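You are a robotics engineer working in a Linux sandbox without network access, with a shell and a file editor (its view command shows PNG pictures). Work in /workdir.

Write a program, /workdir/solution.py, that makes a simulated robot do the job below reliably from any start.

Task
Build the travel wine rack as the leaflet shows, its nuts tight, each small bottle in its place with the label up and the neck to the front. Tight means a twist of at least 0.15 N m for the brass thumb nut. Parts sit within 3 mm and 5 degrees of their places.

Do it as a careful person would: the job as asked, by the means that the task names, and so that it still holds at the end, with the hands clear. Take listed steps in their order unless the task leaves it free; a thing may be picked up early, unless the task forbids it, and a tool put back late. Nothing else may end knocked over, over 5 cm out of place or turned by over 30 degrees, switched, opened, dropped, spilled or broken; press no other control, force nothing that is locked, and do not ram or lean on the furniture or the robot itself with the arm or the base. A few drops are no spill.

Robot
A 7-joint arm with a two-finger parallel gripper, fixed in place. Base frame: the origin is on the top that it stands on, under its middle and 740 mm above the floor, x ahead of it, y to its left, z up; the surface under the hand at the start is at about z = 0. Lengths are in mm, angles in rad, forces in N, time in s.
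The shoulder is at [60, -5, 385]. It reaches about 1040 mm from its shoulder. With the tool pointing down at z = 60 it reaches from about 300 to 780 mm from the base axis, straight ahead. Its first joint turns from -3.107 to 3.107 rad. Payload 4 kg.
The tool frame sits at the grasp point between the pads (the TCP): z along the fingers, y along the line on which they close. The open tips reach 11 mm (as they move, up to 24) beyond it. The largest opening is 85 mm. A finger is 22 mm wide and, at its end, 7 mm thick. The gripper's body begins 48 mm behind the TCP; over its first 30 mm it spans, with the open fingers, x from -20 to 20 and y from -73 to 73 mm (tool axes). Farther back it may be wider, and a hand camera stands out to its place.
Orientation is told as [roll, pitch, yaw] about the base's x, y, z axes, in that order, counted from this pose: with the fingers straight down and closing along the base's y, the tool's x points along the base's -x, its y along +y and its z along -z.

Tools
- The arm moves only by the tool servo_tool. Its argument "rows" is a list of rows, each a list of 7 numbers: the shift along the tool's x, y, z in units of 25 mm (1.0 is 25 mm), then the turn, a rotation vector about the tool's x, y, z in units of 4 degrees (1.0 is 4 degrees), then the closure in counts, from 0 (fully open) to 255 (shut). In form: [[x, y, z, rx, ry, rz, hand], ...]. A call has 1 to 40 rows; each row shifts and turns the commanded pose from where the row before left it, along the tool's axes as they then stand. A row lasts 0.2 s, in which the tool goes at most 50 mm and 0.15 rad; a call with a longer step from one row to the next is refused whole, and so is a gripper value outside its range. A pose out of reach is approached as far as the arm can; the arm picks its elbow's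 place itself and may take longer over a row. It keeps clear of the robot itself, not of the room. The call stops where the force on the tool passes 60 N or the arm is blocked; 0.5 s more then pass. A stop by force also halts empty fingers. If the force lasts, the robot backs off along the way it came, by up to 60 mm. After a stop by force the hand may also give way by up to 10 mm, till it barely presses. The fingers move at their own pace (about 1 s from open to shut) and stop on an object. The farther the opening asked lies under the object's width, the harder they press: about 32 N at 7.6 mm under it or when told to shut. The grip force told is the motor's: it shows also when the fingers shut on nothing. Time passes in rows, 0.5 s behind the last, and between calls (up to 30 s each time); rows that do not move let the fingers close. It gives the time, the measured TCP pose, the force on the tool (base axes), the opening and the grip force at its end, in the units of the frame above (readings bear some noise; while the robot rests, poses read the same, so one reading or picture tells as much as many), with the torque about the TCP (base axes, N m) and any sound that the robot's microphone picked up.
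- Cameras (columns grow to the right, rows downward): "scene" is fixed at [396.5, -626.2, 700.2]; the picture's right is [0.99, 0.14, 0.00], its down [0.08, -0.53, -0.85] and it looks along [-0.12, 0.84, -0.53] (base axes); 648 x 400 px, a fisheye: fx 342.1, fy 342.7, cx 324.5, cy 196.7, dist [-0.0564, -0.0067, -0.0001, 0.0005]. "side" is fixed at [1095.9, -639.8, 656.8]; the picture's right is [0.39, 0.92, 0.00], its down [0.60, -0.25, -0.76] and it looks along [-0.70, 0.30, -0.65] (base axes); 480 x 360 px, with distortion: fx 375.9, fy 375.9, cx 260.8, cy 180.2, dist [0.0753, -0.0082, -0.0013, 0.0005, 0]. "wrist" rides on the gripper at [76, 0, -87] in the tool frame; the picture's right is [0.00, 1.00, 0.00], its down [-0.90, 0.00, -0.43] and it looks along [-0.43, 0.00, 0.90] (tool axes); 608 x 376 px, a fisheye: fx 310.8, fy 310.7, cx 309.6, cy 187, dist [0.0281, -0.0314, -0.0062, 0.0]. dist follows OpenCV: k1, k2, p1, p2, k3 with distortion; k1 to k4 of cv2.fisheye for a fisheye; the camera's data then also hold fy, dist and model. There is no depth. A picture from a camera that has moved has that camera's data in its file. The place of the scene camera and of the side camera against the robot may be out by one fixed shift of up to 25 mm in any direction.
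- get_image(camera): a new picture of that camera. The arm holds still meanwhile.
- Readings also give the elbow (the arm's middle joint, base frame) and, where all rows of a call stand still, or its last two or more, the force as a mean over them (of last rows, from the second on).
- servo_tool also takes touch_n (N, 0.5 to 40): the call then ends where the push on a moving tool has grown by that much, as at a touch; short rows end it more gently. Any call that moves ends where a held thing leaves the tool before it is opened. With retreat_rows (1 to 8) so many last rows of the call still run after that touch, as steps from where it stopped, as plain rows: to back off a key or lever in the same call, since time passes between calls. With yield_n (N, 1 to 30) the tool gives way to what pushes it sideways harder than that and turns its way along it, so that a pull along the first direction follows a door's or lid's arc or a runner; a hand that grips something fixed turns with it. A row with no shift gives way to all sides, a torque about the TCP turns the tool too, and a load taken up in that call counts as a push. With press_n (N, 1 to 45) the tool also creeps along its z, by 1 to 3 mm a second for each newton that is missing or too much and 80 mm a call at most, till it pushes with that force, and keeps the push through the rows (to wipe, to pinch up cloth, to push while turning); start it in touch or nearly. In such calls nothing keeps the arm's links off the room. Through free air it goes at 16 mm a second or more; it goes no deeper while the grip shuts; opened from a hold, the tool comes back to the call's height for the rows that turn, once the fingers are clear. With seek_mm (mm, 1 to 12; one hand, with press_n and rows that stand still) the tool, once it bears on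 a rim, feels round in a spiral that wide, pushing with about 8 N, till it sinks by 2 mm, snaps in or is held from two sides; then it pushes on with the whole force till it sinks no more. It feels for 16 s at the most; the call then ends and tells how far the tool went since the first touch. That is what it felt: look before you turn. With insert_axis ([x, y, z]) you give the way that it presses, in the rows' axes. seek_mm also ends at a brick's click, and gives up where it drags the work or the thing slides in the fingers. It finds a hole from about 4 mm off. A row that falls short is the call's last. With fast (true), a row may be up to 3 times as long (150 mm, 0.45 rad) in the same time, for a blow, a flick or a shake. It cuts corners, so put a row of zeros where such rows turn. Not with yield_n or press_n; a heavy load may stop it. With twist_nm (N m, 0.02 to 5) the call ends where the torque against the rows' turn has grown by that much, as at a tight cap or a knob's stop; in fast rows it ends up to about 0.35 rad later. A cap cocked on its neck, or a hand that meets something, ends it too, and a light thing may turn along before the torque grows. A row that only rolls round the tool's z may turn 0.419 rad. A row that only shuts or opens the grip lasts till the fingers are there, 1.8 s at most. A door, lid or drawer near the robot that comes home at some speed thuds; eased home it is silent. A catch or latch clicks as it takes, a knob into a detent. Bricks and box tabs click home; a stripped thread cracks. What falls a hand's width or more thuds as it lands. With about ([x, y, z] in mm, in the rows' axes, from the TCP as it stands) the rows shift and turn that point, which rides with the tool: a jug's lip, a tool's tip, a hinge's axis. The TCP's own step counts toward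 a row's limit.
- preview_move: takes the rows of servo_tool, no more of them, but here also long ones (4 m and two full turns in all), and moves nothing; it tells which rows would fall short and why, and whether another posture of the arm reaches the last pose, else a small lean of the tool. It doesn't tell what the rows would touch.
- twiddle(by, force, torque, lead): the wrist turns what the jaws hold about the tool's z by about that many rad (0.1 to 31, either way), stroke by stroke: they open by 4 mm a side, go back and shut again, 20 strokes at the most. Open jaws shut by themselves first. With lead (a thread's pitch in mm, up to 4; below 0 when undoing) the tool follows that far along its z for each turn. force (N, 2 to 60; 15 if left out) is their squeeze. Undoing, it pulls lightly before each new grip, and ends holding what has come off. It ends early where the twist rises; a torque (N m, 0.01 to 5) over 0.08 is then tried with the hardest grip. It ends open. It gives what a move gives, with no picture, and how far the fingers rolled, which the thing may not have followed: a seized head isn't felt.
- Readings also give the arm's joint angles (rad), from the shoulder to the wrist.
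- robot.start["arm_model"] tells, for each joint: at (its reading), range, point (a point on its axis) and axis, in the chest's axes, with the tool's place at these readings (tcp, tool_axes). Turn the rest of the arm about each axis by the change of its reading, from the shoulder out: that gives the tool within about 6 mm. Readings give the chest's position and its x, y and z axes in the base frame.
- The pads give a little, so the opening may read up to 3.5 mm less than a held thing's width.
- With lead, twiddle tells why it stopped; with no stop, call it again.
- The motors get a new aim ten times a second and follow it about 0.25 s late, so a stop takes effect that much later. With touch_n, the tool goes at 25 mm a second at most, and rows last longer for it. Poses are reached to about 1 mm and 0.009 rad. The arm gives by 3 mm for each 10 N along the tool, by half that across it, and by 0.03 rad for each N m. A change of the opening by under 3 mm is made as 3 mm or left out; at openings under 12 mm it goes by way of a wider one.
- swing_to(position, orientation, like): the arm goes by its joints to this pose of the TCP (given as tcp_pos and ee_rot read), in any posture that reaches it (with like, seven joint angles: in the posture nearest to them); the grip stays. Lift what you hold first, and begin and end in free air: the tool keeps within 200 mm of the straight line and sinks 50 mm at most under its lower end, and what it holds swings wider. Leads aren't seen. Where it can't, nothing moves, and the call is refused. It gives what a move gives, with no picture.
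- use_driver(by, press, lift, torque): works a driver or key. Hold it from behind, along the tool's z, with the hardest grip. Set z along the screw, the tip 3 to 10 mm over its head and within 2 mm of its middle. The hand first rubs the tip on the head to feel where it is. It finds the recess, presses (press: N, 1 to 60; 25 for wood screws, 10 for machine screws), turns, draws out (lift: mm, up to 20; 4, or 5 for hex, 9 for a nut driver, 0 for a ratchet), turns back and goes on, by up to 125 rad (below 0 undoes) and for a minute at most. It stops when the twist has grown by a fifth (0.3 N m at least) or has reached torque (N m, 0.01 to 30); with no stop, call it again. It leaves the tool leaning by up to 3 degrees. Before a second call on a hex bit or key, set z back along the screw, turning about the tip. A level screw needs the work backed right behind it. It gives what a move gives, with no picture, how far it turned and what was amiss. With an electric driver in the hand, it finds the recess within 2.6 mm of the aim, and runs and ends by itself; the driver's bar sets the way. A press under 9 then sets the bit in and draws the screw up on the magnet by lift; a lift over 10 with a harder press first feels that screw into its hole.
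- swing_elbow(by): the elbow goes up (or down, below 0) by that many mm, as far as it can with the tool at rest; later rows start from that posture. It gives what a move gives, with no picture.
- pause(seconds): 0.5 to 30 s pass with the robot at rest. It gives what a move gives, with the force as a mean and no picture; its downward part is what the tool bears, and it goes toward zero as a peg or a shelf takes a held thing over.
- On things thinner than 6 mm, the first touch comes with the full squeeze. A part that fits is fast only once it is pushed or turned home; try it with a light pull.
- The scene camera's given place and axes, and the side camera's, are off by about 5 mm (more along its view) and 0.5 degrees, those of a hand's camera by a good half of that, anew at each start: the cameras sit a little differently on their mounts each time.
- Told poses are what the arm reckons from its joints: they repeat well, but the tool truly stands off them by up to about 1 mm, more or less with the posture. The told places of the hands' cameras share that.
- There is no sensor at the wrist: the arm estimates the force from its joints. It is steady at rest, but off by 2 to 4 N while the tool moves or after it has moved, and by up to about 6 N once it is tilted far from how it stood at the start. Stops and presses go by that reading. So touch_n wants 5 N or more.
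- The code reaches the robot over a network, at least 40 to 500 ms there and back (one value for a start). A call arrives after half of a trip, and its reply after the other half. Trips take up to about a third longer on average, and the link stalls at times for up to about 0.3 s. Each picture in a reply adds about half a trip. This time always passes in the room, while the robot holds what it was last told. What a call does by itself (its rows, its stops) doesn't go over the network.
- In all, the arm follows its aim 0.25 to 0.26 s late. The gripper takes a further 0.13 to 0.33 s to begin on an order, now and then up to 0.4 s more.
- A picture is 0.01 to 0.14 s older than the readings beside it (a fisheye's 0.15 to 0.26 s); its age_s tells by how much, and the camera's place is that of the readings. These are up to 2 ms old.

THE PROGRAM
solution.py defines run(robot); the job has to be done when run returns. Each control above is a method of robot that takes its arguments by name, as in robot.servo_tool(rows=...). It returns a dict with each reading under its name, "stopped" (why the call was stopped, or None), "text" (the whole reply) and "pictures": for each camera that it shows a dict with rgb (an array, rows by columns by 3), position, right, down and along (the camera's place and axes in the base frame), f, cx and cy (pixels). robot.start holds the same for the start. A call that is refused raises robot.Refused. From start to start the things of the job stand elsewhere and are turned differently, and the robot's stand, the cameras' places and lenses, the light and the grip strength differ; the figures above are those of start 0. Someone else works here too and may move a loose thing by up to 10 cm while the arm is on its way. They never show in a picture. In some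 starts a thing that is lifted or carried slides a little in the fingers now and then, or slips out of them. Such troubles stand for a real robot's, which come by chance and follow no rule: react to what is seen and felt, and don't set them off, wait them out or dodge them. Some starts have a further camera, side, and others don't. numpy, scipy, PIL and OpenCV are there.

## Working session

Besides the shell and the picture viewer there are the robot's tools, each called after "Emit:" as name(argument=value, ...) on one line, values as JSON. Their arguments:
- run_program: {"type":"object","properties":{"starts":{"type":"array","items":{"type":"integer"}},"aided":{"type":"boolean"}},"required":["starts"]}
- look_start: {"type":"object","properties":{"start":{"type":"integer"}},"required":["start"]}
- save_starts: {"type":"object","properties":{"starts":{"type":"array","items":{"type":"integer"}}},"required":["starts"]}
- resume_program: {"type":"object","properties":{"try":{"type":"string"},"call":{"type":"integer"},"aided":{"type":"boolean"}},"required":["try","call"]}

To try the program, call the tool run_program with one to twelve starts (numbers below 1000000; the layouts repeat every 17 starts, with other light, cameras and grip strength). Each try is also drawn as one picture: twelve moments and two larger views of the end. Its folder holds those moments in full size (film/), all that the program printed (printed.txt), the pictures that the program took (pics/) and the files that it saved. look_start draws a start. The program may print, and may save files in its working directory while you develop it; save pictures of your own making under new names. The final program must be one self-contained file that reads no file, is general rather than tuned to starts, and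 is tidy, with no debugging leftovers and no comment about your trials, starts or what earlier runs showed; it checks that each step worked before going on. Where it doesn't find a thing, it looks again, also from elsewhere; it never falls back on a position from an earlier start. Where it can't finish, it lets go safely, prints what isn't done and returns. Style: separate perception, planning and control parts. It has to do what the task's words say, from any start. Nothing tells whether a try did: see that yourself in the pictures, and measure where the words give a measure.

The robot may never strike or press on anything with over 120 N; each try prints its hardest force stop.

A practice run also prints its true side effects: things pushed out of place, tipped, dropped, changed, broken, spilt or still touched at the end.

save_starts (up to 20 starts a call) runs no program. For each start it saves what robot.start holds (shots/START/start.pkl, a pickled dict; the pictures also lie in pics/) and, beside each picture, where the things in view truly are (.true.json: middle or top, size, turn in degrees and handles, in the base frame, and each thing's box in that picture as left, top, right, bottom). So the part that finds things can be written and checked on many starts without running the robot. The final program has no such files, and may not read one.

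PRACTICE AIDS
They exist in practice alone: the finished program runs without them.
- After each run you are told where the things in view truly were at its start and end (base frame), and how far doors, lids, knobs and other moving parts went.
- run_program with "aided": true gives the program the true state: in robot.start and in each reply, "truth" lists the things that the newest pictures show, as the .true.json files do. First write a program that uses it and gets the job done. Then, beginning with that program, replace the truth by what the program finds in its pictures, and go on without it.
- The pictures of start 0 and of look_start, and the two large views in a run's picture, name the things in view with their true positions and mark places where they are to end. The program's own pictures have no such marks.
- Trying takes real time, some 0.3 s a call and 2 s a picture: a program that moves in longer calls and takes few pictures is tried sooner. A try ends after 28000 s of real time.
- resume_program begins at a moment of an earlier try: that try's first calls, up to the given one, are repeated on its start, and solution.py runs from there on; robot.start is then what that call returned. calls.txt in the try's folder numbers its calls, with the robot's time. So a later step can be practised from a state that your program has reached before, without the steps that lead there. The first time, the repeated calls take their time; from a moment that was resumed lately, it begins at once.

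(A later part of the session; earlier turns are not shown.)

```bash
cd /workdir; cat src/n_grasp.py
```

```text
# =============================================================================
# Planning: grasps and places
# =============================================================================
CRUISE_Z = 245.0
TIP_GAP = 2.5
ROLL_LIMIT = 2.8
LEAST_CLEARANCE, NEIGHBOURLY = 1.5, 40.0
MILD, STEEP = 0.47, 1.07
END_GAP, END_HOLD = 11.0, 9.0
HAND_CORNERS = np.vstack(body_hulls() + finger_hulls(40)[1::2])
STROKE_STEP, LEAST_STROKE, MOST_STROKE = 0.14, 14, 20


class Grasp:
    """A pose of the tool in a part's frame, the part's width there, and the
    opening to come and go with."""

    def __init__(self, tool, width, spare, cost=0.0):
        self.tool, self.width, self.opening, self.cost = tool, width, round(width + spare), abs(cost)

    def tips(self, tool):
        """Where the open fingertips are with the tool at this pose."""
        return tool(box((0,), (-self.opening / 2 - 4, self.opening / 2 + 4), (tip_reach(self.opening),)))


def tipped(point, height, pitch, roll=0.0):
    """The hand this far over a point, then tipped about it, facing either way."""
    pivot = Pose(point, Rotation.from_euler("yx", [pitch, roll]).as_matrix())
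    return [pivot @ hand(height * UP, yaw) for yaw in (0, np.pi)]


def rail_grasps(width, floor, places):
    for along, pitch in product(places, np.radians(range(-36, 37, 3))):
        for tool in tipped([along, 0, floor + TIP_GAP + 11 * abs(np.sin(pitch))], tip_reach(width), pitch):
            yield Grasp(tool, width, 10, abs(pitch) + abs(along) / 200)


def bottle_grasps(width):
    for pitch, roll in product(np.radians(range(-24, 25, 6)), np.radians(range(-30, 31, 3))):
        most = (BOTTLE_R - TIP_GAP - 35 * abs(np.sin(roll)) - 11 * abs(np.sin(pitch))) / np.cos(roll)
        for depth in {min(most, 15), min(most, 8)} if most > 3.5 else ():
            for tool in tipped([BOTTLE_BALANCE, 0, 0], tip_reach(width) - depth, pitch, roll):
                yield Grasp(tool, width, 6, np.hypot(0.6 * pitch, roll) + (15 - depth) / 50)


def round_grasps(width, height, depth):
    """From above, with the tips this deep under the point at height(pitch)."""
    for pitch in np.radians(range(-24, 25, 4)):
        yield Grasp(tipped([0, 0, height(pitch)], tip_reach(width) - depth, pitch)[0], width, 10, pitch)


def side_grasps(radius, length):
    """For a round part on its side: across it, with any slant from square to it to along it, and by its ends."""
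    for pitch in np.radians(range(-60, 91, 5)):
        least, best = 11 * np.cos(pitch) + 1.5 - length / 2, 12 * np.sin(pitch)
        low = 11 * abs(np.sin(pitch)) + 1.5 - radius
        for along in {max(least, best + shift) for shift in ((-14, 0, 11, 18) if length > 30 else (-length,))}:
            for tool in tipped([along, 0, low], tip_reach(2 * radius), pitch):
                yield Grasp(tool, 2 * radius, 8, (along - best) / 300)
        for aside in (-5, 0, 5) if abs(pitch) < MILD else ():
            for tool in tipped([aside, 0, low], tip_reach(length), pitch):
                yield Grasp(Pose.flat(0, 0, 0, np.pi / 2) @ tool, length, 8, 0.1 + abs(aside) / 300)


def end_grasps():
    """For a rail with no room beside it: the fingers come down beyond its end, over
    the height of a tray's rim, and then slide in along it."""
    for pitch, end in product(np.radians(range(0, 37, 3)), (-1, 1)):
        point = [end * (RAIL[0] / 2 + END_GAP + 11 * np.cos(pitch)), 0, RIM_Z - TRAY_Z + TIP_GAP + 11 * np.sin(pitch)]
        for tool in tipped(point, tip_reach(RAIL[1]), end * pitch):
            if tool.R[2, 0] > -0.3:
                yield Grasp(tool, RAIL[1], 10, pitch / 4)


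@lru_cache(None)
def grasps(kind):
    """The ways to hold a kind of part, the plainest first."""
    ways = {RAILS: rail_grasps(RAIL[1], 0, (0, -34, 34)),
            BOTTLES: bottle_grasps(2 * BOTTLE_R),
            SPACERS: round_grasps(2 * SPACER_R, lambda pitch: SPACER_H - 12.4, 12),
            NUTS: round_grasps(2 * NUT_R, lambda pitch: TIP_GAP + 11 * abs(np.sin(pitch)) + 5, 5),
            FALLEN[RAILS]: rail_grasps(RAIL[2], -RAIL[1] / 2, (-34, 34)),
            FALLEN[SPACERS]: side_grasps(SPACER_R, SPACER_H),
            FALLEN[NUTS]: side_grasps(NUT_R, NUT_H)}[kind]
    camera_high = [grasp for grasp in ways if grasp.tool.R[2, 0] > -0.3 or kind.upright is not kind]
    return sorted(camera_high, key=lambda grasp: grasp.cost)


def alike(kind, pose):
    """The poses in which a part would look just as it does in this one."""
    count = {RAILS: 2, FALLEN[SPACERS]: 2, SPACERS: 24, NUTS: 24}.get(kind, 1)
    return [pose @ Pose.flat(0, 0, 0, 2 * np.pi * i / count) for i in range(count)]


def reachable(tool, spare_roll=0.0):
    return ARM_SHORTEST <= stretch(tool) <= ARM_LONGEST and abs(wrist_roll(tool)) < ROLL_LIMIT - spare_roll


def bench_outline(parts):
    """The lines round the arm's column and these parts.  Beyond them, walls may stand."""
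    return ConvexHull(np.vstack([SHOULDER] + [part.pose(part.kind.corners) for part in parts])[:, :2]).equations


def beyond(bench, points):
    return (np.atleast_2d(points)[:, :2] @ bench[:, :2].T + bench[:, 2]).max()


def allowed(tool, bench):
    """Whether the arm gets to this pose without leaning its wrist out into the room."""
    wrist = stand_off(tool)([0, 0, -WRIST_BACK])
    return beyond(bench, wrist) < max(55 - 120 * slant(tool) ** 2, beyond(bench, tool.p) + 10 - 80 * (slant(tool) > MILD)) and reachable(tool)


def strain(tool, steepest):
    """How awkward a slanting hand is, down at the bench."""
    tilt = slant(tool)
    if tilt > steepest or tool(HAND_CORNERS)[:, 2].min() < RIM_Z + 6:
        return np.inf
    if tilt > MILD:
        for pose in (tool, stand_off(tool), Pose([*stand_off(tool).p[:2], CRUISE_Z], tool.R)):
            if not (reachable(pose, tilt) and 0.5 < wrist_bend(pose) < 1.9):
                return np.inf
    return tilt ** 2


def within_reach(tool):
    """This pose, moved towards or away from the column till the arm gets there."""
    bearing = azimuth(tool.p)
    inward = -2 * np.array([np.cos(bearing), np.sin(bearing), 0])
    for _ in range(200):
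        if ARM_SHORTEST <= stretch(tool) <= ARM_LONGEST:
            break
        tool = tool.shifted(inward if stretch(tool) > ARM_LONGEST else -inward)
    return tool


def backed(tool, by):
    return tool.nudged([0, 0, -by, 0, 0, 0])


def stand_off(tool):
    """The pose from which the hand comes in to this one."""
    return backed(tool, 130 if slant(tool) < 0.65 else 60)


def aloft(tool, height):
    return within_reach(Pose([tool.p[0], tool.p[1], height], tool.R))


class Obstacles:
    """The surfaces of some parts, as far as a hand at one of these places could meet them."""

    def __init__(self, parts, places, spread=1.3):
        points = np.vstack([part.pose(part.kind.skin) for part in parts])
        owners = np.repeat(np.arange(len(parts)), [len(part.kind.skin) for part in parts])
        near = np.any([np.linalg.norm((points - place)[:, :2], axis=1) < 100 + spread * (points[:, 2] - place[2])
                       for place in np.unique([place.p for place in places], axis=0)], 0)
        self.points, self.owners, self.count = points[near], owners[near], len(parts)

    def gaps(self, tool, opening):
        """How near the hand comes to each part, up to 10 mm."""
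        local = tool.inverse(self.points)
        close = (local[:, 2] < -68) | ((np.abs(local[:, 0]) < 30) & (local[:, 2] < 35))
        gaps = np.full(self.count, 10.0)
        np.minimum.at(gaps, self.owners[close], np.min([solid.distance(local[close]) for solid in hand_solids(opening)], 0))
        return gaps


def easiest(poses, grasp, obstacles, bench, dislike=lambda tool: 0.0):
    """Of these poses of a part, the one where this grasp is least awkward."""
    best, least = None, np.inf
    for pose in sorted(poses, key=lambda pose: abs(wrist_roll(pose @ grasp.tool))):
        tool = pose @ grasp.tool
        cost = dislike(tool) + 0.02 * (wrist_roll(tool) / ROLL_LIMIT) ** 4
        if cost < least and allowed(tool, bench):
            cost += 0.2 * max(0, 0.6 - min(wrist_bend(tool), wrist_bend(aloft(tool, CRUISE_Z))))
            clearance = min(obstacles.gaps(backed(tool, by), grasp.opening).min()
                            for by in ((0, 50, 100) if slant(tool) > 0.7 else (0,)))
            cost += 0.004 * (10 - clearance) if clearance > LEAST_CLEARANCE else np.inf
            if cost < least:
                best, least = pose, cost
    return best, least


def plan_stroke(point):
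    """The most upright grasp that can turn a nut at this point, and the yaws of one clockwise stroke."""
    for grasp in grasps(NUTS):
        groups = groupby(np.arange(4 * np.pi, 0, -STROKE_STEP), lambda yaw: reachable(Pose.flat(*point, yaw) @ grasp.tool))
        yaws = max((list(group) for usable, group in groups if usable), key=len, default=[])
        if len(yaws) >= LEAST_STROKE:
            return grasp, yaws[max(0, len(yaws) - MOST_STROKE) // 2:][:MOST_STROKE]
    raise Trouble("a nut is out of reach")


def pressing(rail):
    """A pose of the tool that has its shut fingertips on the higher end of a rail at this pose."""
    point = max(rail(box((-97, 97), (0,), (RAIL[2],))), key=lambda point: point[2])
    for pitch in np.radians([0, 10, -10, 20, -20]):
        for tool in tipped([0, 0, 0], tip_reach(0), pitch):
            if reachable(Pose.flat(*point, rail.yaw) @ tool):
                return Pose.flat(*point, rail.yaw) @ tool
    raise Trouble("a wedged rail is out of reach")


def turning_left(nut, spare_turns):
    """The most that a nut may need to be turned."""
    return 2 * np.pi * (max(nut.pose.p[2] - NUT_Z, 0) / THREAD_PITCH + spare_turns)


class Move:
    """A part, the way round that it is to be thought of, a grasp, a goal, and the place on the rack, if it goes there."""

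    def __init__(self, part, start, grasp, goal, cost):
        self.part, self.start, self.grasp, self.goal, self.cost = part, start, grasp, goal, cost
        self.place = None


def cheapest(moves):
    return min(filter(None, moves), key=lambda move: move.cost, default=None)


def plan_between(scene, part, starts, ends, ways, steepest=STEEP):
    """The least awkward of these grasps to take a part at one of the starts and to leave it at one of the ends."""
    here, there = (Obstacles(scene.others(part) + scene.pegs, places, 3.0) if part.fallen else
                   Obstacles(scene.others(part), places) for places in (starts, ends))
    cluttered = clutter(part)
    best, least = None, np.inf
    for grasp in ways:
        def at_start(tool):
            snags = sum(np.linalg.norm(grasp.tips(tool) - snag, axis=1).min() < 10 for snag in scene.snags)
            return 0.15 * snags + (strain(tool, steepest) if part.fallen else cluttered(tool))

        if grasp.cost > least:
            break
        start, taking = easiest(starts, grasp, here, scene.bench, at_start)
        if grasp.cost + taking < least:
            end, leaving = easiest(ends, grasp, there, scene.bench, lambda tool: strain(tool, STEEP) if part.fallen else 0)
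            if grasp.cost + taking + leaving < least:
                least = grasp.cost + taking + leaving
                best = Move(part, start, grasp, end, least)
    return best


def plan_move(scene, part, goal):
    starts = alike(part.kind, part.pose) if part.kind in ROUND else [part.pose]
    return plan_between(scene, part, starts, alike(part.kind, goal), grasps(part.kind))


def has_room(scene, part, pose, margin):
    points = pose(part.kind.skin)
    return all(other.clearance(points) > margin for other in scene.others(part))


def plan_shove(scene, goal):
    """A way to slide a rail sideways, so that the fingers find room beside it."""
    def shoves(by):
        for rail, side in product(scene.loose(RAILS), (-1, 1)):
            aside = rail.pose @ Pose([0, side * by, 0])
            if has_room(scene, rail, aside, 3) and plan_between(scene, rail, [aside], alike(RAILS, goal), grasps(RAILS)):
                move = plan_between(scene, rail, [rail.pose], [aside], end_grasps())
                if move:
                    move.cost += 0.1 * max(0, beyond(scene.bench, aside(RAILS.corners)))
                    yield move
    return cheapest(move for by in (18, 26, 36) for move in shoves(by))


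def free_spots(scene, part):
    """The places, in a bed or a lane, where there is room for a part to stand."""
    kind = part.kind.upright
    spots = scene.beds if kind is BOTTLES else [
        lane @ Pose([x, 0, 0]) for lane in scene.lanes for x in ((0,) if kind is RAILS else (-90, -30, 30, 90))]
    return [spot for spot in spots if has_room(scene, part, spot @ part.kind.inside.inverse, 12)]


def plan_clearing(scene, part):
    """A move that takes a loose neighbour out of a part's way."""
    points = part.pose(part.kind.skin)
    near = [other for other in scene.others(part, scene.base) if not (other.fitted or other.fallen)]
    for other in sorted(near, key=lambda other: other.clearance(points, NEIGHBOURLY)):
        if other.clearance(points, NEIGHBOURLY) < NEIGHBOURLY:
            move = cheapest(plan_move(scene, other, spot) for spot in free_spots(scene, other)
                            if Part(other.kind, spot).clearance(points, 2 * NEIGHBOURLY) > 1.5 * NEIGHBOURLY)
            if move:
                return move
    return None


def plan_rescue(scene, part):
    """The next move towards standing a fallen part up in a lane.  Unless a hand that
    is nearly upright can do that, the part is first laid flat in a lane."""
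    kind, upright = part.kind, part.kind.upright
    spots = [pose for spot in free_spots(scene, part) if plan_between(scene, part, *[alike(upright, spot)] * 2, grasps(upright))
             for pose in alike(upright, spot)]
    starts, ends = alike(kind, part.pose), [spot @ kind.inside.inverse for spot in spots]
    berths = [pose for pose in (spot.shifted(kind.rest * UP) for spot in spots)
              if has_room(scene, part, pose, 8) and beyond(scene.bench, pose(kind.corners)) < 6]
    if not berths:
        return None
    berthed = any(np.linalg.norm(pose.p - part.pose.p) < 8 for pose in berths)
    move = plan_between(scene, part, starts, ends, grasps(kind), STEEP if berthed else MILD)
    raising = not move and plan_between(scene, part, berths, ends, grasps(kind))
    if raising:
        for steepest, goals in product((MILD, STEEP), [alike(kind, raising.start)] + [berths] * (not berthed)):
            move = move or plan_between(scene, part, starts, goals, grasps(kind), steepest)
    return move


def plan_bottles(scene, goals):
    """The first move of the cheapest way to bring bottles to their goals, given by
    colour.  On the way, any loose bottle may be parked in an empty bed."""
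    bottles = scene.loose(BOTTLES)
    still = scene.others(*bottles)
    beds = scene.beds + [bed @ Pose.flat(-6, 0, 0, np.pi) for bed in scene.beds]
    slots = [bottle.pose for bottle in bottles] + beds + list(goals.values())
    ghosts = [Part(BOTTLES, slot) for slot in slots]
    bits = 1 << np.arange(len(slots))
    parking = [i for i in range(len(bottles), len(bottles) + len(beds)) if not any(map(ghosts[i].overlaps, still))]
    homes = [slots.index(goals[bottle.colour]) if bottle.colour in goals else None for bottle in bottles]
    sharing = [bits @ [ghost.overlaps(other) for other in ghosts] for ghost in ghosts]
    costs = np.array([grasp.cost for grasp in grasps(BOTTLES)])

    @lru_cache(None)
    def ways(slot):
        """For each grasp at a slot: whether it can be used, and the slots that it needs empty."""
        obstacles = Obstacles(ghosts + still, [slots[slot]])
        usable, needs = np.zeros(len(costs), bool), np.zeros(len(costs), int)
        for i, grasp in enumerate(grasps(BOTTLES)):
            tool = slots[slot] @ grasp.tool
            if allowed(tool, scene.bench):
                tight = obstacles.gaps(tool, grasp.opening) <= LEAST_CLEARANCE
                usable[i], needs[i] = not tight[len(slots):].any(), bits @ tight[:len(slots)] & ~sharing[slot]
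        return usable, needs

    def pending(state):
        return sum(home not in (None, slot) for slot, home in zip(state, homes))

    queue, seen = [(0.0, 0.0, tuple(range(len(bottles))), ())], set()
    while queue and len(seen) < 5000:
        _, cost, state, first = heappop(queue)
        if not pending(state):
            return plan_move(scene, bottles[first[0]], slots[first[1]])
        if state in seen:
            continue
        seen.add(state)
        for i, (slot, home) in enumerate(zip(state, homes)):
            taken = bits[list(state)].sum() - bits[slot]
            for to in [] if slot == home else parking + [home] * (home is not None):
                if not sharing[to] & (taken | bits[slot] * (to != home)):
                    (here, needs_here), (there, needs_there) = ways(slot), ways(to)
                    total = cost + 1 + costs[here & there & ((needs_here | needs_there) & taken == 0)].min(initial=np.inf)
                    if total < np.inf:
                        after = state[:i] + (to,) + state[i + 1:]
                        heappush(queue, (total + pending(after), total, after, first or (i, to)))
    return None


def rail_places(z):
    return {"back": Pose.flat(0, ROD_Y, z), "front": Pose.flat(0, -ROD_Y, z)}


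def rod_places(z):
    return {number: Pose(foot + z * UP) for number, foot in enumerate(ROD_FEET)}


def bottle_places(row, rail_z):
    return {colour: Pose.flat(CRADLE_PITCH * (i - 1), BOTTLE_Y, rail_z + BOTTLE_OVER_RAIL, -np.pi / 2)
            for i, colour in enumerate(row)}


def round_of_looks(place, height, rolls=(-2.35, -0.8, 0.8, 2.35)):
    """Upright poses over a place that differ by a roll of the last joint."""
    over = within_reach(hand([place[0], place[1], height], 0)).p
    return [hand(over, azimuth(over) + np.pi + roll) for roll in rolls]


def viewpoint(eye, target):
    """An upright pose with the camera at the eye, looking at the target as nearly as it can."""
    wanted = np.arctan2(target[1] - eye[1], target[0] - eye[0])
    for swerve in sorted(np.arange(-1.2, 1.3, 0.1), key=abs):
        tool = hand([0, 0, 0], wanted + swerve)
        tool = within_reach(tool.shifted(eye - tool(CAMERA_AT)))
        if abs(wrist_roll(tool)) < ROLL_LIMIT:
            break
    return tool


def clusters(parts, radius=200.0):
    """The middles of the groups in which these parts lie."""
    points, middles = np.array([part.pose.p for part in parts]).reshape(-1, 3), []
    while len(points):
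        near = np.linalg.norm(points - points[0], axis=1) < radius
        near |= np.linalg.norm(points - points[near].mean(0), axis=1) < radius
        middles.append(points[near].mean(0))
        points = points[~near]
    return middles
```

```bash
cd /workdir; cat src/p_arm.py src/q_survey.py
```

```text
# =============================================================================
# Control: the arm
# =============================================================================
OPEN, SHUT = 85.0, 0.0


class Arm:
    """Moves the hand, and keeps track of the pose that the robot was last told."""

    def __init__(self, robot):
        self.robot = robot
        self.closure = 0
        self.dither = np.random.default_rng(0)
        self._note(robot.start)
        self.aim = self.tool
        self.mount = self.tool.inverse @ told_camera(robot.start["pictures"]["wrist"])

    def _note(self, reply):
        self.reply = reply
        self.tool = Pose(reply["tcp_pos"], Rotation.from_euler("xyz", reply["ee_rot"]).as_matrix() @ TOOL_DOWN)
        self.opening = reply["gripper_width"]
        self.force = np.array(reply["contact_force"], float)
        self.torque = np.array(reply["wrist_torque"], float)
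        self.joints = reply["joint angles"]
        return reply

    def _use(self, tool, **arguments):
        try:
            return self._note(getattr(self.robot, tool)(**arguments))
        except self.robot.Refused as refusal:
            self.aim = self.tool
            raise Mishap(f"a call was refused: {refusal}") from None

    def call(self, tool, **arguments):
        """Uses a tool that leaves the hand wherever it sees fit."""
        reply = self._use(tool, **arguments)
        self.aim = self.tool
        return reply

    def seek(self):
        """Presses lightly downwards and feels round for a hole."""
        rows = [[0, 0, 0, 0, 0, 0, self.closure]] * 5
        self.call("servo_tool", rows=rows, press_n=8, seek_mm=4, insert_axis=(-UP @ self.aim.R).tolist())

    def _rows(self, poses):
        rows = []
        for pose in poses:
            step = self.aim.step_to(pose)
            rows.append([*(step[:3] / 25).tolist(), *(step[3:] / np.radians(4)).tolist(), self.closure])
            self.aim = pose
        return rows

    def follow(self, poses, **how):
        """Runs through the poses, one a row; tells why it stopped, if it did."""
        step = self.aim.step_to(poses[0])
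        count = int(max(np.linalg.norm(step[:3]) / 49, np.linalg.norm(step[3:]) / 0.148)) + 1
        poses = [self.aim.nudged(step * i / count) for i in range(1, count)] + poses
        rows = self._rows(poses)
        for first in range(0, len(rows), 40):
            stopped = self._use("servo_tool", rows=rows[first:first + 40], **how)["stopped"]
            if not stopped and np.linalg.norm(self.tool.p - poses[first:first + 40][-1].p) > 30:
                stopped = "the arm fell short"
            if stopped:
                self.aim = self.tool
                return stopped
        return None

    def error(self):
        """Where the tool is against its aim, in the base's axes."""
        return np.append(self.tool.p - self.aim.p, Rotation.from_matrix(self.tool.R @ self.aim.R.T).as_rotvec())

    def _adopt(self, error):
        self.aim = Pose(self.aim.p + error[:3], turn(error[3:]) @ self.aim.R)

    def move(self, goal, step=45.0, rest=0, **how):
        return self.follow(path(self.aim, goal, self.joints[6], step) + [goal] * rest, **how)

    def straighten(self):
        """Raises an elbow that has swung out.  In free air, also turns back a wrist that has flipped over."""
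        tool = self.tool
        if abs(wrap(self.joints[6] - wrist_roll(tool))) > 2.2 and tool.p[2] > CRUISE_Z - 5 and wrist_bend(tool) > 0:
            like = [azimuth(tool([0, 0, -WRIST_BACK])), self.joints[1], 0, self.joints[3], 0, wrist_bend(tool), wrist_roll(tool)]
            with suppress(Mishap):
                self.call("swing_to", position=self.reply["tcp_pos"], orientation=self.reply["ee_rot"], like=like)
        if elbow_swerve(self.reply["elbow"], tool) > 50:
            self.call("swing_elbow", by=300)

    def travel(self, *goals, rest=0):
        """A long move, with at most one long roll in it.  Rolling swings the elbow
        out, so the move is made in legs, and the arm is straightened between them."""
        self.straighten()
        poses = [pose for start, goal in zip((self.aim,) + goals, goals) for pose in path(start, goal, self.joints[6], 45.0)]
        while True:
            leg = list(takewhile(lambda pose: abs(wrap(wrist_roll(pose) - wrist_roll(poses[0]))) < 1.9, poses))
            poses = poses[len(leg):]
            stopped = self.follow(leg + leg[-1:] * (0 if poses else rest))
            if stopped or not poses:
                return stopped
            self.straighten()

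    def land(self, goal, within=0.25, yaw_within=0.0015, tries=14):
        """Comes to rest on a pose more finely than the motors' least step, by
        leaving it along the axes that are still out and coming back."""
        limits = np.array([within, within, 1.0, 0.005, 0.005, yaw_within])
        least = np.array([0.55, 0.55, 1.0, 0.005, 0.005, 0.005])
        self.move(goal, rest=4)
        for attempt in range(tries):
            error = self.error()
            out = np.abs(error) > limits * (1 + max(0, attempt - 6) / 8)
            if not out.any():
                break
            self._adopt(error * np.where(np.abs(error) > least, 0.7, 0.2) * out)
            away = out * self.dither.uniform(2, 4, 6) * self.dither.choice([-1, 1], 6)
            detour = Pose(goal.p + [away[0], away[1], abs(away[2])], turn(0.007 * away[3:]) @ goal.R)
            self.follow([detour] * 2 + [goal] * 5)
        return attempt

    def set_opening(self, width):
        self.closure = 255 if width <= 0 else int(np.clip(round((85.3 - width) / 0.335), 0, 255))

    def grip(self, width):
        self.set_opening(width)
        self.follow([self.aim])

    def look(self):
        picture = self.robot.get_image(camera="wrist")["pictures"]["wrist"]
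        return View(picture, self.tool, self.opening, self.mount)


# =============================================================================
# Control: moving about and looking round
# =============================================================================
HIGH_Z, NEAR_Z, CLOSE_Z, LOW_Z = 330.0, 255.0, 182.0, 115.0
AHEAD = np.array([450.0, 0.0, 0.0])


def unhindered(stopped):
    if stopped:
        raise Mishap(stopped)


class Surveyor:
    """Takes the hand about in free air and fills the scene from what it sees."""

    def __init__(self, arm, scene):
        self.arm, self.scene = arm, scene
        self.given_up = 0

    def go(self, goal, **how):
        unhindered(self.arm.move(goal, **how))

    def cruise(self, goal):
        """Goes up, across, and down to a pose, and rests there."""
        height = max(CRUISE_Z, goal.p[2], self.arm.aim.p[2])
        unhindered(self.arm.travel(aloft(self.arm.aim, height), aloft(goal, height)))
        unhindered(self.arm.travel(goal, rest=6))

    def look_from(self, goal):
        self.go(goal, rest=6)
        return self.arm.look()

    def look_round(self, place, height, rolls=(-2.35, -0.8, 0.8, 2.35)):
        poses = round_of_looks(place, height, rolls)[::-1 if wrist_roll(self.arm.aim) > 0 else 1]
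        self.cruise(poses[0])
        views = [self.arm.look()]
        for pose in poses[1:]:
            unhindered(self.arm.travel(pose, rest=6))
            views.append(self.arm.look())
        return views

    def find_base(self):
        """Finds the base, learns on it how the camera sits, and finds its front."""
        arm, scene = self.arm, self.scene
        here = arm.tool.p
        for place in (here, (here + AHEAD) / 2, AHEAD, AHEAD + [0, -np.sign(here[1]) * 250, 0]):
            views = self.look_round(place, max(here[2], HIGH_Z))
            if scene.find_base(views, place):
                break
        else:
            raise Trouble("the base was not found")
        arm.mount = views[0].mount
        for _ in range(3):
            overview = self.look_round(scene.base.pose.p, HIGH_Z)
            if not scene.find_base(overview, scene.base.pose.p):
                continue
            views = self.look_round(scene.base.pose.p, CLOSE_Z, (-2.4, -1.2, 0.0, 1.2, 2.4))
            for x in (-90, 90):
                unhindered(arm.travel(*round_of_looks(scene.base.pose([x, 0, 0]), CLOSE_Z, (x / 60,)), rest=6))
                views.append(arm.look())
            if scene.calibrate(views, scene.base.pose) and scene.calibrate(views, scene.base.pose):
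                arm.mount = views[0].mount
                for view in overview:
                    view.remount(arm.mount)
                self.find_front()
                return overview
        raise Trouble("the base was not seen clearly")

    def find_front(self):
        scene = self.scene
        for x, y in ((0, 178), (50, 190), (-50, 165), (0, 200)):
            evidence = []
            for side in (-1, 1):
                self.cruise(viewpoint(scene.base.pose([x, side * y, 300]), scene.base.pose([x, 0, 0])))
                view = self.arm.look()
                if not scene.shows_base(view, 3.5):
                    self.sight_base()
                    break
                evidence.append(np.nan_to_num(strip_evidence(view, scene.base.pose)))
            if len(evidence) == 2 and max(evidence) > max(0.13, 2 * min(evidence)):
                scene.base.pose = scene.base.pose @ Pose.flat(0, 0, 0, np.pi * np.argmax(evidence))
                return
        raise Trouble("the brass strip was not found")

    def sight_base(self):
        """Looks round the rack and fits the base anew; gives the views."""
        for height in (HIGH_Z - 30, HIGH_Z + 20, NEAR_Z):
            views = self.look_round(self.scene.base.pose.p, height)
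            if self.scene.find_base_again(views):
                return views
        raise Trouble("the base was lost from sight")

    def find_kit(self, overview):
        scene = self.scene
        scene.find_parts(overview, scene.base.pose.p, 540, (BOTTLES, RAILS))
        places, scene.parts = clusters(scene.parts), []
        self.search(places, STANDING)
        scene.beds, scene.lanes = ([part.pose for part in scene.loose(kind)] for kind in (BOTTLES, RAILS))
        scene.pegs = [Part(PEGS, spacer.pose) for spacer in scene.loose(SPACERS)]
        scene.bench = bench_outline(scene.others())

    def inspect(self, parts):
        """Looks round the rack to see whether these fitted parts are in their places."""
        self.scene.inspect(parts, self.sight_base())

    def review(self, places):
        """Forgets the loose parts round these places, and finds them anew."""
        scene = self.scene
        stale = [part for part in scene.parts
                 if not part.fitted and any(np.linalg.norm((part.pose.p - place)[:2]) < 170 for place in places)]
        scene.parts = [part for part in scene.parts if part not in stale]
        self.search(places + clusters(stale), (*STANDING, *FALLEN.values()))

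    def search(self, places, kinds):
        """Looks round at these places, and then elsewhere for what has newly gone missing."""
        scene = self.scene
        for place in places:
            if scene.missing():
                self.find_parts(self.look_round(place, NEAR_Z), place, 240, kinds)
        known = sorted(scene.others(), key=lambda part: np.linalg.norm(part.pose.p - places[0]) if places else 0)
        for place in clusters(known, 110):
            if len(scene.missing()) > self.given_up:
                self.find_parts(self.look_round(place, HIGH_Z - 30, (-2.7, -1.6, -0.5, 0.5, 1.6, 2.7)), place, 320, kinds)
        self.given_up = len(scene.missing())

    def find_parts(self, views, place, half, kinds):
        """Adds what the views show.  What seems to have fallen has to bear a closer look."""
        scene = self.scene
        scene.find_parts(views, place, half, kinds)
        for part in [part for part in scene.parts if part.fallen and part.views is views and part.kind.upright in ROUND]:
            scene.parts.remove(part)
            under = within_reach(hand([*part.pose.p[:2], LOW_Z], 0)).p * [1, 1, 0]
            height = LOW_Z if scene.base.clearance(under[None], 100) >= 100 else CLOSE_Z + 10
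            scene.find_parts(self.look_round(part.pose.p, height), part.pose.p, 40, (part.kind.upright, part.kind))
```

```bash
cd /workdir; cat src/r_handle.py src/s_job.py
```

```text
# =============================================================================
# Control: taking, threading, laying down and screwing
# =============================================================================
TWIST, RIDE = 0.15, 0.4
RAIL_TRIES = [(0, 0, 0), (0, 0, 0), (0, 0, 0), (1.3, 0, 0), (-1.3, 0, 0), (0, 0.8, 0), (0, -0.8, 0),
              (0, 0, 0.006), (0, 0, -0.006), (0, 1.5, 0), (0, -1.5, 0)]
ROUND_TRIES = [(0, 0, 0), (2, 0, 0), (-2, 0, 0), (0, 0, 0), (0, 2, 0), (0, -2, 0)]


class Handler(Surveyor):
    """Moves one part at a time, watching and feeling how it goes."""

    def __init__(self, arm, scene):
        super().__init__(arm, scene)
        self.move = self.seen_hold = None

    def holding(self):
        return self.scene.held is not None and abs(self.arm.opening - self.move.grasp.width) < 3.6

    def feel(self, goal, step, touch_n):
        """Moves gently; tells whether something was touched."""
        stopped = self.arm.move(goal, step=step, touch_n=touch_n)
        if stopped and "force" not in stopped:
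            raise Mishap(stopped)
        return bool(stopped)

    def sight(self, part, view, within):
        """Refits a part to a view; a loose one that is not there is forgotten."""
        swing = part.kind.swing
        fit = self.scene.fit(part, [view], [4, 4, 0.7, 1e-4, 1e-4, 4 * swing], [within, within, 0, 0, 0, within * swing / 2])
        if fit.quality < IN_SIGHT:
            if not part.fitted:
                self.scene.parts.remove(part)
            raise Mishap(f"the {part} is not where it was")
        part.pose = fit.pose

    def reach(self, part, grasp):
        """Brings the open fingers down on either side of a part; they may stop a little short."""
        arm, short = self.arm, 0.0

        def tool():
            return (part.pose @ grasp.tool).shifted(short * UP)
        self.sight(part, arm.look(), 7)
        self.sight(part, self.look_from(backed(tool(), 45)), 3)
        if self.feel(tool(), 5, 7):
            short = max(arm.tool.p[2] - tool().p[2], 0) + 1
            if short > 7 or part.kind is BOTTLES:
                self.scene.snags.extend(grasp.tips(tool().shifted(-short * UP)))
                raise Mishap(f"the fingers met something beside the {part}")
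        for _ in range(3):
            arm.land(tool(), 0.3, 0.003, 5)
            self.sight(part, arm.look(), 2)
            if np.abs(arm.tool.step_to(tool())[:2]).max() < 1.3:
                break

    def approach(self, move):
        self.move, move.part.pose = move, move.start
        self.arm.set_opening(move.grasp.opening)
        self.cruise(within_reach(stand_off(move.start @ move.grasp.tool)))
        self.reach(move.part, move.grasp)
        move.start = move.part.pose

    def clasp(self, part):
        arm, scene = self.arm, self.scene
        scene.held, scene.hold, self.seen_hold = part, arm.tool.inverse @ part.pose, None
        arm.grip(SHUT)
        if not self.holding():
            scene.snags.extend(self.move.grasp.tips(arm.tool))
            raise Mishap(f"the fingers did not close on the {part}")

    def take(self, move):
        self.approach(move)
        self.clasp(move.part)
        self.sight_hold(self.look_from(self.arm.aim.shifted(40 * UP)))

    def sight_hold(self, view):
        """Refits the held part in the hand.  Of a round one, only a change in how it looks is trusted."""
        scene, part = self.scene, self.scene.held
        long = part.kind.upright not in ROUND
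        for search in ([3 * long * (part.kind is not RAILS), 1, 6, 0, 0.05 * long, 0], [12 * long, 1, 10, 0, 0.15 * long, 0]):
            fit = scene.fit_hold(view, search)
            if fit.quality > IN_SIGHT:
                break
        if not self.holding() or fit.quality < (IN_SIGHT if long else FAINT):
            raise Mishap(f"the {part} has slipped")
        if long:
            scene.hold = fit.pose
        elif self.seen_hold is None:
            self.seen_hold = fit.pose
        elif np.linalg.norm(fit.pose.p - self.seen_hold.p) > 1.5:
            scene.hold, self.seen_hold = fit.pose @ self.seen_hold.inverse @ scene.hold, fit.pose

    def carrying(self, place, z):
        """The tool pose that has the held part at this height over a place on the rack."""
        return self.scene.base.pose @ Pose([place.p[0], place.p[1], z], place.R) @ self.scene.hold.inverse

    def held_z(self):
        return self.arm.tool(self.scene.hold.p)[2]

    def hover(self, place, z):
        """Brings the held part over a place on the rack, and looks at both."""
        for within, least in ((2.5, IN_SIGHT), (4.5, FAINT)):
            if np.linalg.norm((self.carrying(place, z).p - self.arm.aim.p)[:2]) > 10:
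                self.cruise(self.carrying(place, z))
            else:
                self.go(self.carrying(place, z), step=12, rest=6)
            view = self.arm.look()
            self.sight_hold(view)
            if self.scene.shows_base(view, within, least):
                return view
            self.sight_base()
        raise Mishap("the base is not seen clearly from over it")

    def aims(self, place, tries):
        """Brings the held part to rest just over the rods' tips, try by try; gives each try's place."""
        for attempt, (x, y, yaw) in enumerate(tries):
            if attempt == 2:
                self.go(self.carrying(place, ROD_TOP + 28), step=12)
                self.sight_base()
            view = self.hover(place, ROD_TOP + 28)
            aim = place.shifted(0.6 * self.scene.rod_offset(view, place)) if self.scene.held.kind is NUTS else place
            aim = aim @ Pose.flat(x, y, 0, yaw)
            self.go(self.carrying(aim, ROD_TOP + 12))
            if not self.feel(self.carrying(aim, ROD_TOP + 4), 4, 7):
                self.arm.land(self.carrying(aim, ROD_TOP + 4), tries=6)
            yield aim
        raise Mishap(f"the {self.scene.held} does not go onto the rods")

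    def find_rod(self, place):
        """Gets the held spacer or nut over the tip of its rod; gives the place where it did."""
        arm, scene, kind = self.arm, self.scene, self.scene.held.kind
        least, most = (1.1, 4.5) if kind is NUTS else (4.5, 20)
        for attempt, aim in enumerate(self.aims(place, ROUND_TRIES)):
            self.feel(self.carrying(aim, ROD_TOP - 8), 3, 6)
            if -4 < ROD_TOP - self.held_z() < least and (kind is SPACERS or attempt >= 3):
                arm.seek()
                aim = Pose([*scene.base.pose.inverse(arm.tool(scene.hold.p))[:2], place.p[2]], place.R)
            if least < ROD_TOP - self.held_z() < most and np.linalg.norm(aim.p - place.p) < 5:
                return aim

    def seat(self, aim, push):
        """Slides the held part down the rods; tells whether it came to its place."""
        if not self.feel(self.carrying(aim, aim.p[2] + 5), 5, push):
            self.feel(self.carrying(aim, aim.p[2] - 4), 2, 6)
        return self.held_z() < aim.p[2] + 12

    def thread_spacer(self, place):
        for _ in range(3):
            aim = self.find_rod(place)
            for push in (14, 18, 22):
                if self.seat(aim, push):
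                    return self.let_go(self.scene.base.pose @ place, True)
                self.go(self.carrying(aim, self.held_z() + 3), rest=3)
            self.go(self.carrying(aim, ROD_TOP + 28), step=8)
        raise Mishap("the spacer sticks on its rod")

    def thread_rail(self, place):
        """Eases the held rail down both rods.  It wedges soon after one end begins to lag, so it is watched."""
        scene = self.scene
        for aim in self.aims(place, RAIL_TRIES):
            level = scene.hold
            for depth, push in ((5, 6), (10, 9), (18, 11)):
                self.feel(self.carrying(aim, ROD_TOP - depth), 3, push)
                self.sight_hold(self.look_from(self.arm.aim))
                if abs(level.step_to(scene.hold)[4]) > 0.026 or self.held_z() > ROD_TOP - depth + 3:
                    break
            else:
                if self.seat(aim, 14):
                    return self.let_go(scene.base.pose @ place, True)
                self.sight_hold(self.look_from(self.arm.aim))
            self.draw_off()

    def draw_off(self):
        """Levels the held rail about its higher end, and lifts it off the rods.  A wedged one is left on them."""
        now = self.scene.base.pose.inverse @ self.arm.tool @ self.scene.hold
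        for z in (now(HOLES)[:, 2].max() + 1, max(now.p[2], ROD_TOP) + 12):
            if self.feel(self.carrying(Pose.flat(*now.p, now.yaw), z), 2, 9) or self.arm.force[2] < -10:
                self.arm.grip(self.move.grasp.opening)
                raise Mishap("the rail is wedged on the rods")

    def settle(self, part, place):
        """Tells whether a part that has left the hand over its place is now in it.
        A rail that hangs askew on the rods is freed by pressing its higher end down."""
        scene = self.scene
        for _ in range(4):
            pose = scene.find_on_rods(part, place, self.sight_base())
            if pose is None:
                break
            if part.kind is not RAILS or pose(HOLES)[:, 2].max() < place.p[2] + 3:
                part.pose, part.fitted = pose if part.slack else scene.base.pose @ place, True
                scene.parts.append(part)
                break
            tool = pressing(pose)
            self.arm.set_opening(SHUT)
            self.cruise(tool.shifted(15 * UP))
            self.feel(tool.shifted(-12 * UP), 2, 20)
            self.go(tool.shifted(40 * UP), step=10)
            self.arm.set_opening(OPEN)
        return part.fitted

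    def lay_down(self, goal, fitted):
        """Sets the held part down from just above its goal."""
        def tool(over):
            return goal.shifted(over * UP) @ self.scene.hold.inverse
        if self.feel(tool(9), 5, 9):
            raise Mishap(f"the {self.scene.held} met something on its way down")
        self.sight_hold(self.look_from(tool(9)))
        self.arm.land(tool(4), 0.3, 0.003, 5)
        self.feel(tool(-4), 1, 5)
        self.let_go(goal, fitted)

    def cradle(self, place):
        self.hover(place, max(place.p[2] + 60, ROD_TOP + BOTTLE_R + 10))
        self.lay_down(self.scene.base.pose @ place, True)

    def adjust(self, move):
        """Lifts a bottle that lies a little off its place, and shifts it by that much."""
        correction = move.goal @ move.start.inverse
        self.take(move)
        self.lay_down(correction @ move.start, True)
        move.part.pose = move.goal

    def park(self, goal):
        self.cruise(goal.shifted(60 * UP) @ self.scene.hold.inverse)
        self.sight_hold(self.arm.look())
        self.lay_down(goal, False)

    def shove(self, move):
        """Slides the fingers onto a rail's end, past that of its neighbour, and draws it aside."""
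        arm, aside = self.arm, move.goal.p - move.start.p
        self.approach(move)
        self.feel(arm.aim.shifted(-np.sign(move.grasp.tool.p[0]) * (END_GAP + END_HOLD) * move.start.R[:, 0]), 3, 7)
        self.clasp(move.part)
        self.feel(arm.aim.shifted(aside), 4, 9)
        self.let_go(arm.tool @ self.scene.hold, False)
        arm.set_opening(OPEN)
        self.review([move.start.p])

    def relocate(self, move):
        """Takes a loose part to another place on the bench, where a fallen one may come to stand."""
        part = move.part
        self.take(move)
        self.park(move.goal)
        if part.fallen and (part.pose @ part.kind.inside).R[2, 2] > 0.99:
            part.kind, part.pose, part.views = part.kind.upright, part.pose @ part.kind.inside, ()
            part.slack = part.kind is NUTS

    def let_go(self, pose, fitted):
        part = self.scene.held
        self.arm.grip(self.move.grasp.opening)
        part.pose, part.fitted, self.scene.held = pose, fitted, None
        self.go(backed(self.arm.aim, 30), step=10)

    def perch(self, place):
        """Leaves the held nut on the tip of its rod."""
        self.find_rod(place)
        self.let_go(self.scene.base.pose @ Pose([*place.p[:2], self.held_z()], place.R), True)

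    def sight_nut(self, nut, views, slack):
        fit = self.scene.fit(nut, views, [*slack, 0, 0, 0], [*(1.5 * np.array(slack)), 0, 0, 0])
        if fit.quality < IN_SIGHT:
            raise Mishap("a nut is not seen on its rod")
        nut.pose = fit.pose

    def twiddle_down(self, nut, grasp):
        """Lets the wrist run a nut down till its twist rises, or it has had its turns."""
        arm, left = self.arm, turning_left(nut, 1.5)
        while left > 0.5:
            reply = arm.call("twiddle", by=min(31, left), force=15, torque=TWIST, lead=THREAD_PITCH)
            if reply["stopped"] and "rose" not in reply["stopped"]:
                raise Mishap(reply["stopped"])
            left = 0 if reply["stopped"] else left - max(reply["fingers rolled"], 0.5)
            nut.pose.p[2] = max(NUT_Z, nut.pose.p[2] - THREAD_PITCH * reply["fingers rolled"] / (2 * np.pi))
            arm.land(hand(nut.pose(grasp.tool.p), lean_and_yaw(arm.tool)[1]), 0.5, 0.02, 4)

    def stroke(self, nut, grasp, yaws):
        """Turns a nut on with the hardest grip, and goes back open.  Tells whether
        it stood fast, which shows in that its corners force the jaws apart."""
        arm = self.arm
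        heights = np.maximum(nut.pose.p[2] - THREAD_PITCH * (yaws[0] - np.array(yaws)) / (2 * np.pi), NUT_Z)
        arm.land(Pose.flat(*nut.pose.p, yaws[0]) @ grasp.tool, 0.5, 0.02, 4)
        arm.grip(SHUT)
        if abs(arm.opening - grasp.width) > 3.6:
            raise Mishap("the fingers did not close on the nut")
        narrowest = arm.opening
        for end in range(2, len(yaws), 2):
            unhindered(arm.follow([Pose.flat(*nut.pose.p[:2], heights[i], yaws[i]) @ grasp.tool for i in (end - 1, end)]))
            narrowest = min(narrowest, arm.opening)
            fast = arm.opening > narrowest + RIDE
            if fast:
                break
        arm.grip(grasp.opening)
        nut.pose.p[2] = heights[end]
        views = [self.look_from(arm.aim)]
        unhindered(arm.follow([Pose.flat(*nut.pose.p, yaw) @ grasp.tool for yaw in yaws[end::-1] + 4 * yaws[:1]]))
        self.sight_nut(nut, views + [arm.look()], (0.7, 0.7, 0.2))
        return fast

    def stroke_down(self, nut, grasp, yaws):
        """Turns a nut on, stroke by stroke; tells whether it stood fast twice running."""
        fast = 0
        for _ in range(int(turning_left(nut, 3) / (yaws[0] - yaws[-2])) + 2):
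            fast = fast + 1 if self.stroke(nut, grasp, yaws) else 0
            if fast == 2:
                return True
        return False

    def tighten(self, nut):
        """Runs a perched nut down its rod till it is tight."""
        arm, scene = self.arm, self.scene
        grasp, yaws = plan_stroke(nut.pose.p)
        upright = grasp.cost == 0
        nut.pose = Pose.flat(*nut.pose.p, yaws[-1] if upright else yaws[0])
        self.move = Move(nut, nut.pose, grasp, nut.pose, 0)
        arm.set_opening(grasp.opening)
        self.cruise(within_reach(backed(Pose.flat(*nut.pose.p, yaws[-1] if upright else np.mean(yaws)) @ grasp.tool, 85)))
        self.reach(nut, grasp)
        if upright:
            self.twiddle_down(nut, grasp)
        tight = self.stroke_down(nut, grasp, yaws[len(yaws) // 2:] if upright else yaws)
        nut.pose.p[2] = max(nut.pose.p[2], NUT_Z)
        self.sight_nut(nut, [self.look_from(arm.aim)], (0.3, 0.3, 3))
        if not tight or nut.pose.p[2] > NUT_Z + 3:
            raise Mishap("a nut does not get tight")
        nut.pose = min((scene.base.pose @ place for place in rod_places(NUT_Z).values()),
                       key=lambda pose: np.linalg.norm(pose.p - nut.pose.p))
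        nut.slack = False
        self.go(backed(arm.aim, 30), step=10)

    def put_back(self):
        """Sets the held part down by touch where it was taken."""
        arm, scene, start = self.arm, self.scene, self.move.start
        self.cruise(start.shifted(60 * UP) @ scene.hold.inverse)
        with suppress(Mishap):
            self.sight_hold(arm.look())
        self.feel(start.shifted(-4 * UP) @ scene.hold.inverse, 2, 6)
        self.let_go(start, False)

    def free(self):
        """Empties the hand and backs it off, whatever it was doing."""
        arm, scene = self.arm, self.scene
        if self.holding():
            return self.put_back()
        if scene.held:
            scene.parts.remove(scene.held)
            scene.held = None
        if self.move and arm.aim.p[2] < CRUISE_Z - 30:
            arm.grip(self.move.grasp.opening)
            self.go(within_reach(backed(arm.aim, 40)), step=10)

    def retire(self):
        """Leaves the hand open, empty and clear of everything."""
        with suppress(Trouble):
            self.free()
        if self.holding():
            with suppress(Trouble):
                self.feel(Pose([*self.arm.aim.p[:2], 20], self.arm.aim.R), 3, 6)
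            self.arm.grip(self.move.grasp.opening)
        self.arm.move(aloft(self.arm.aim, max(HIGH_Z - 30, self.arm.aim.p[2])), step=20)


# =============================================================================
# The job
# =============================================================================
TRIES = 6


class Builder:
    """Follows the leaflet, step by step."""

    def __init__(self, robot):
        self.arm, self.scene = Arm(robot), Scene()
        self.hands = Handler(self.arm, self.scene)
        self.steps = [("two lower rails", RAILS, rail_places(LOWER_Z)),
                      ("the lower bottles", BOTTLES, bottle_places(LOWER_ROW, LOWER_Z)),
                      ("four spacers", SPACERS, rod_places(SPACER_Z)),
                      ("two upper rails", RAILS, rail_places(UPPER_Z)),
                      ("four nuts", NUTS, rod_places(NUT_Z)),
                      ("the upper bottles", BOTTLES, bottle_places(UPPER_ROW, UPPER_Z))]

    def survey(self):
        self.hands.find_kit(self.hands.find_base())

    def build(self):
        while self.steps:
            _, kind, places = self.steps[0]
            mishaps, shaken, checked = 0, False, False
            while not checked:
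                try:
                    if shaken:
                        self.recover(places)
                    elif self.open_places(places):
                        self.advance(kind, self.open_places(places))
                    else:
                        self.check(places)
                        checked = True
                    shaken = False
                except Mishap as mishap:
                    print(f"Trying again: {mishap}.")
                    mishaps, shaken = mishaps + 1, True
                    if mishaps > TRIES:
                        raise
            self.steps.pop(0)

    def in_place(self, places):
        """The fitted parts at these places."""
        points = self.scene.base.pose([place.p for place in places.values()])
        return [part for part in self.scene.parts if part.fitted and np.linalg.norm(points - part.pose.p, axis=1).min() < 15]

    def check(self, places):
        self.hands.inspect(self.in_place(places))
        if self.open_places(places):
            raise Mishap("a part is not in its place")

    def open_places(self, places):
        fitted = [part.pose.p for part in self.scene.parts if part.fitted and not part.slack]
        return {name: place for name, place in places.items()
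                if all(np.linalg.norm(self.scene.base.pose(place.p) - point) > 10 for point in fitted)}

    def plan(self, kind, places):
        scene = self.scene
        goals = {name: scene.base.pose @ place for name, place in places.items()}
        if kind is BOTTLES:
            return plan_bottles(scene, goals)
        return cheapest(plan_move(scene, part, next(iter(goals.values()))) for part in scene.loose(kind))

    def clear_way(self, kind, places):
        """Where no part can be taken as it lies: frees a rail, stands up what has fallen, or makes room."""
        scene = self.scene
        shove = kind is RAILS and plan_shove(scene, scene.base.pose @ next(iter(places.values())))
        if shove:
            return self.hands.shove(shove)
        for part in sorted(scene.parts, key=lambda part: part.kind.upright is not kind):
            move = part.fallen and plan_rescue(scene, part)
            if not move and part.kind.upright is kind and not part.fitted:
                move = plan_clearing(scene, part)
            if move:
                return self.hands.relocate(move)
        self.hands.given_up = 0
        raise Mishap(f"no {kind.name} can be brought to its place")

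    def advance(self, kind, places):
        """Makes one move towards filling these places."""
        for part in self.scene.parts:
            if part.fitted and part.slack:
                return self.hands.tighten(part)
        move = self.plan(kind, places)
        if move is None:
            return self.clear_way(kind, places)
        if kind is BOTTLES and np.linalg.norm(move.goal.p - move.start.p) < 10:
            return self.hands.adjust(move)
        if move.goal.p[2] < SPACER_Z and kind is BOTTLES:
            return self.hands.relocate(move)
        move.place = self.scene.base.pose.inverse @ move.goal
        self.hands.take(move)
        fit = {RAILS: Handler.thread_rail, BOTTLES: Handler.cradle, SPACERS: Handler.thread_spacer, NUTS: Handler.perch}[kind]
        fit(self.hands, move.place)

    def recover(self, places):
        """Frees the hand, and looks again where things may have changed."""
        scene, hands, move = self.scene, self.hands, self.hands.move
        lost_at = [self.arm.tool.p] if scene.held and not hands.holding() else []
        on_rack = move and move.part.fitted
        hands.free()
        self.arm.set_opening(OPEN)
        if on_rack:
            hands.inspect([part for part in self.in_place(places) if part.slack])
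        elif lost_at and move.place and np.linalg.norm((scene.base.pose(move.place.p) - lost_at[0])[:2]) < 90:
            on_rack = hands.settle(move.part, move.place)
        if scene.missing() or not on_rack:
            hands.review(lost_at + [move.start.p] if move else [])


def run(robot):
    builder = Builder(robot)
    try:
        builder.survey()
        builder.build()
        print("The rack is built.")
    except Trouble as trouble:
        print(f"Stopped: {trouble}. Not done: {', '.join(step[0] for step in builder.steps)}.")
    finally:
        with suppress(Trouble):
            builder.hands.retire()
```

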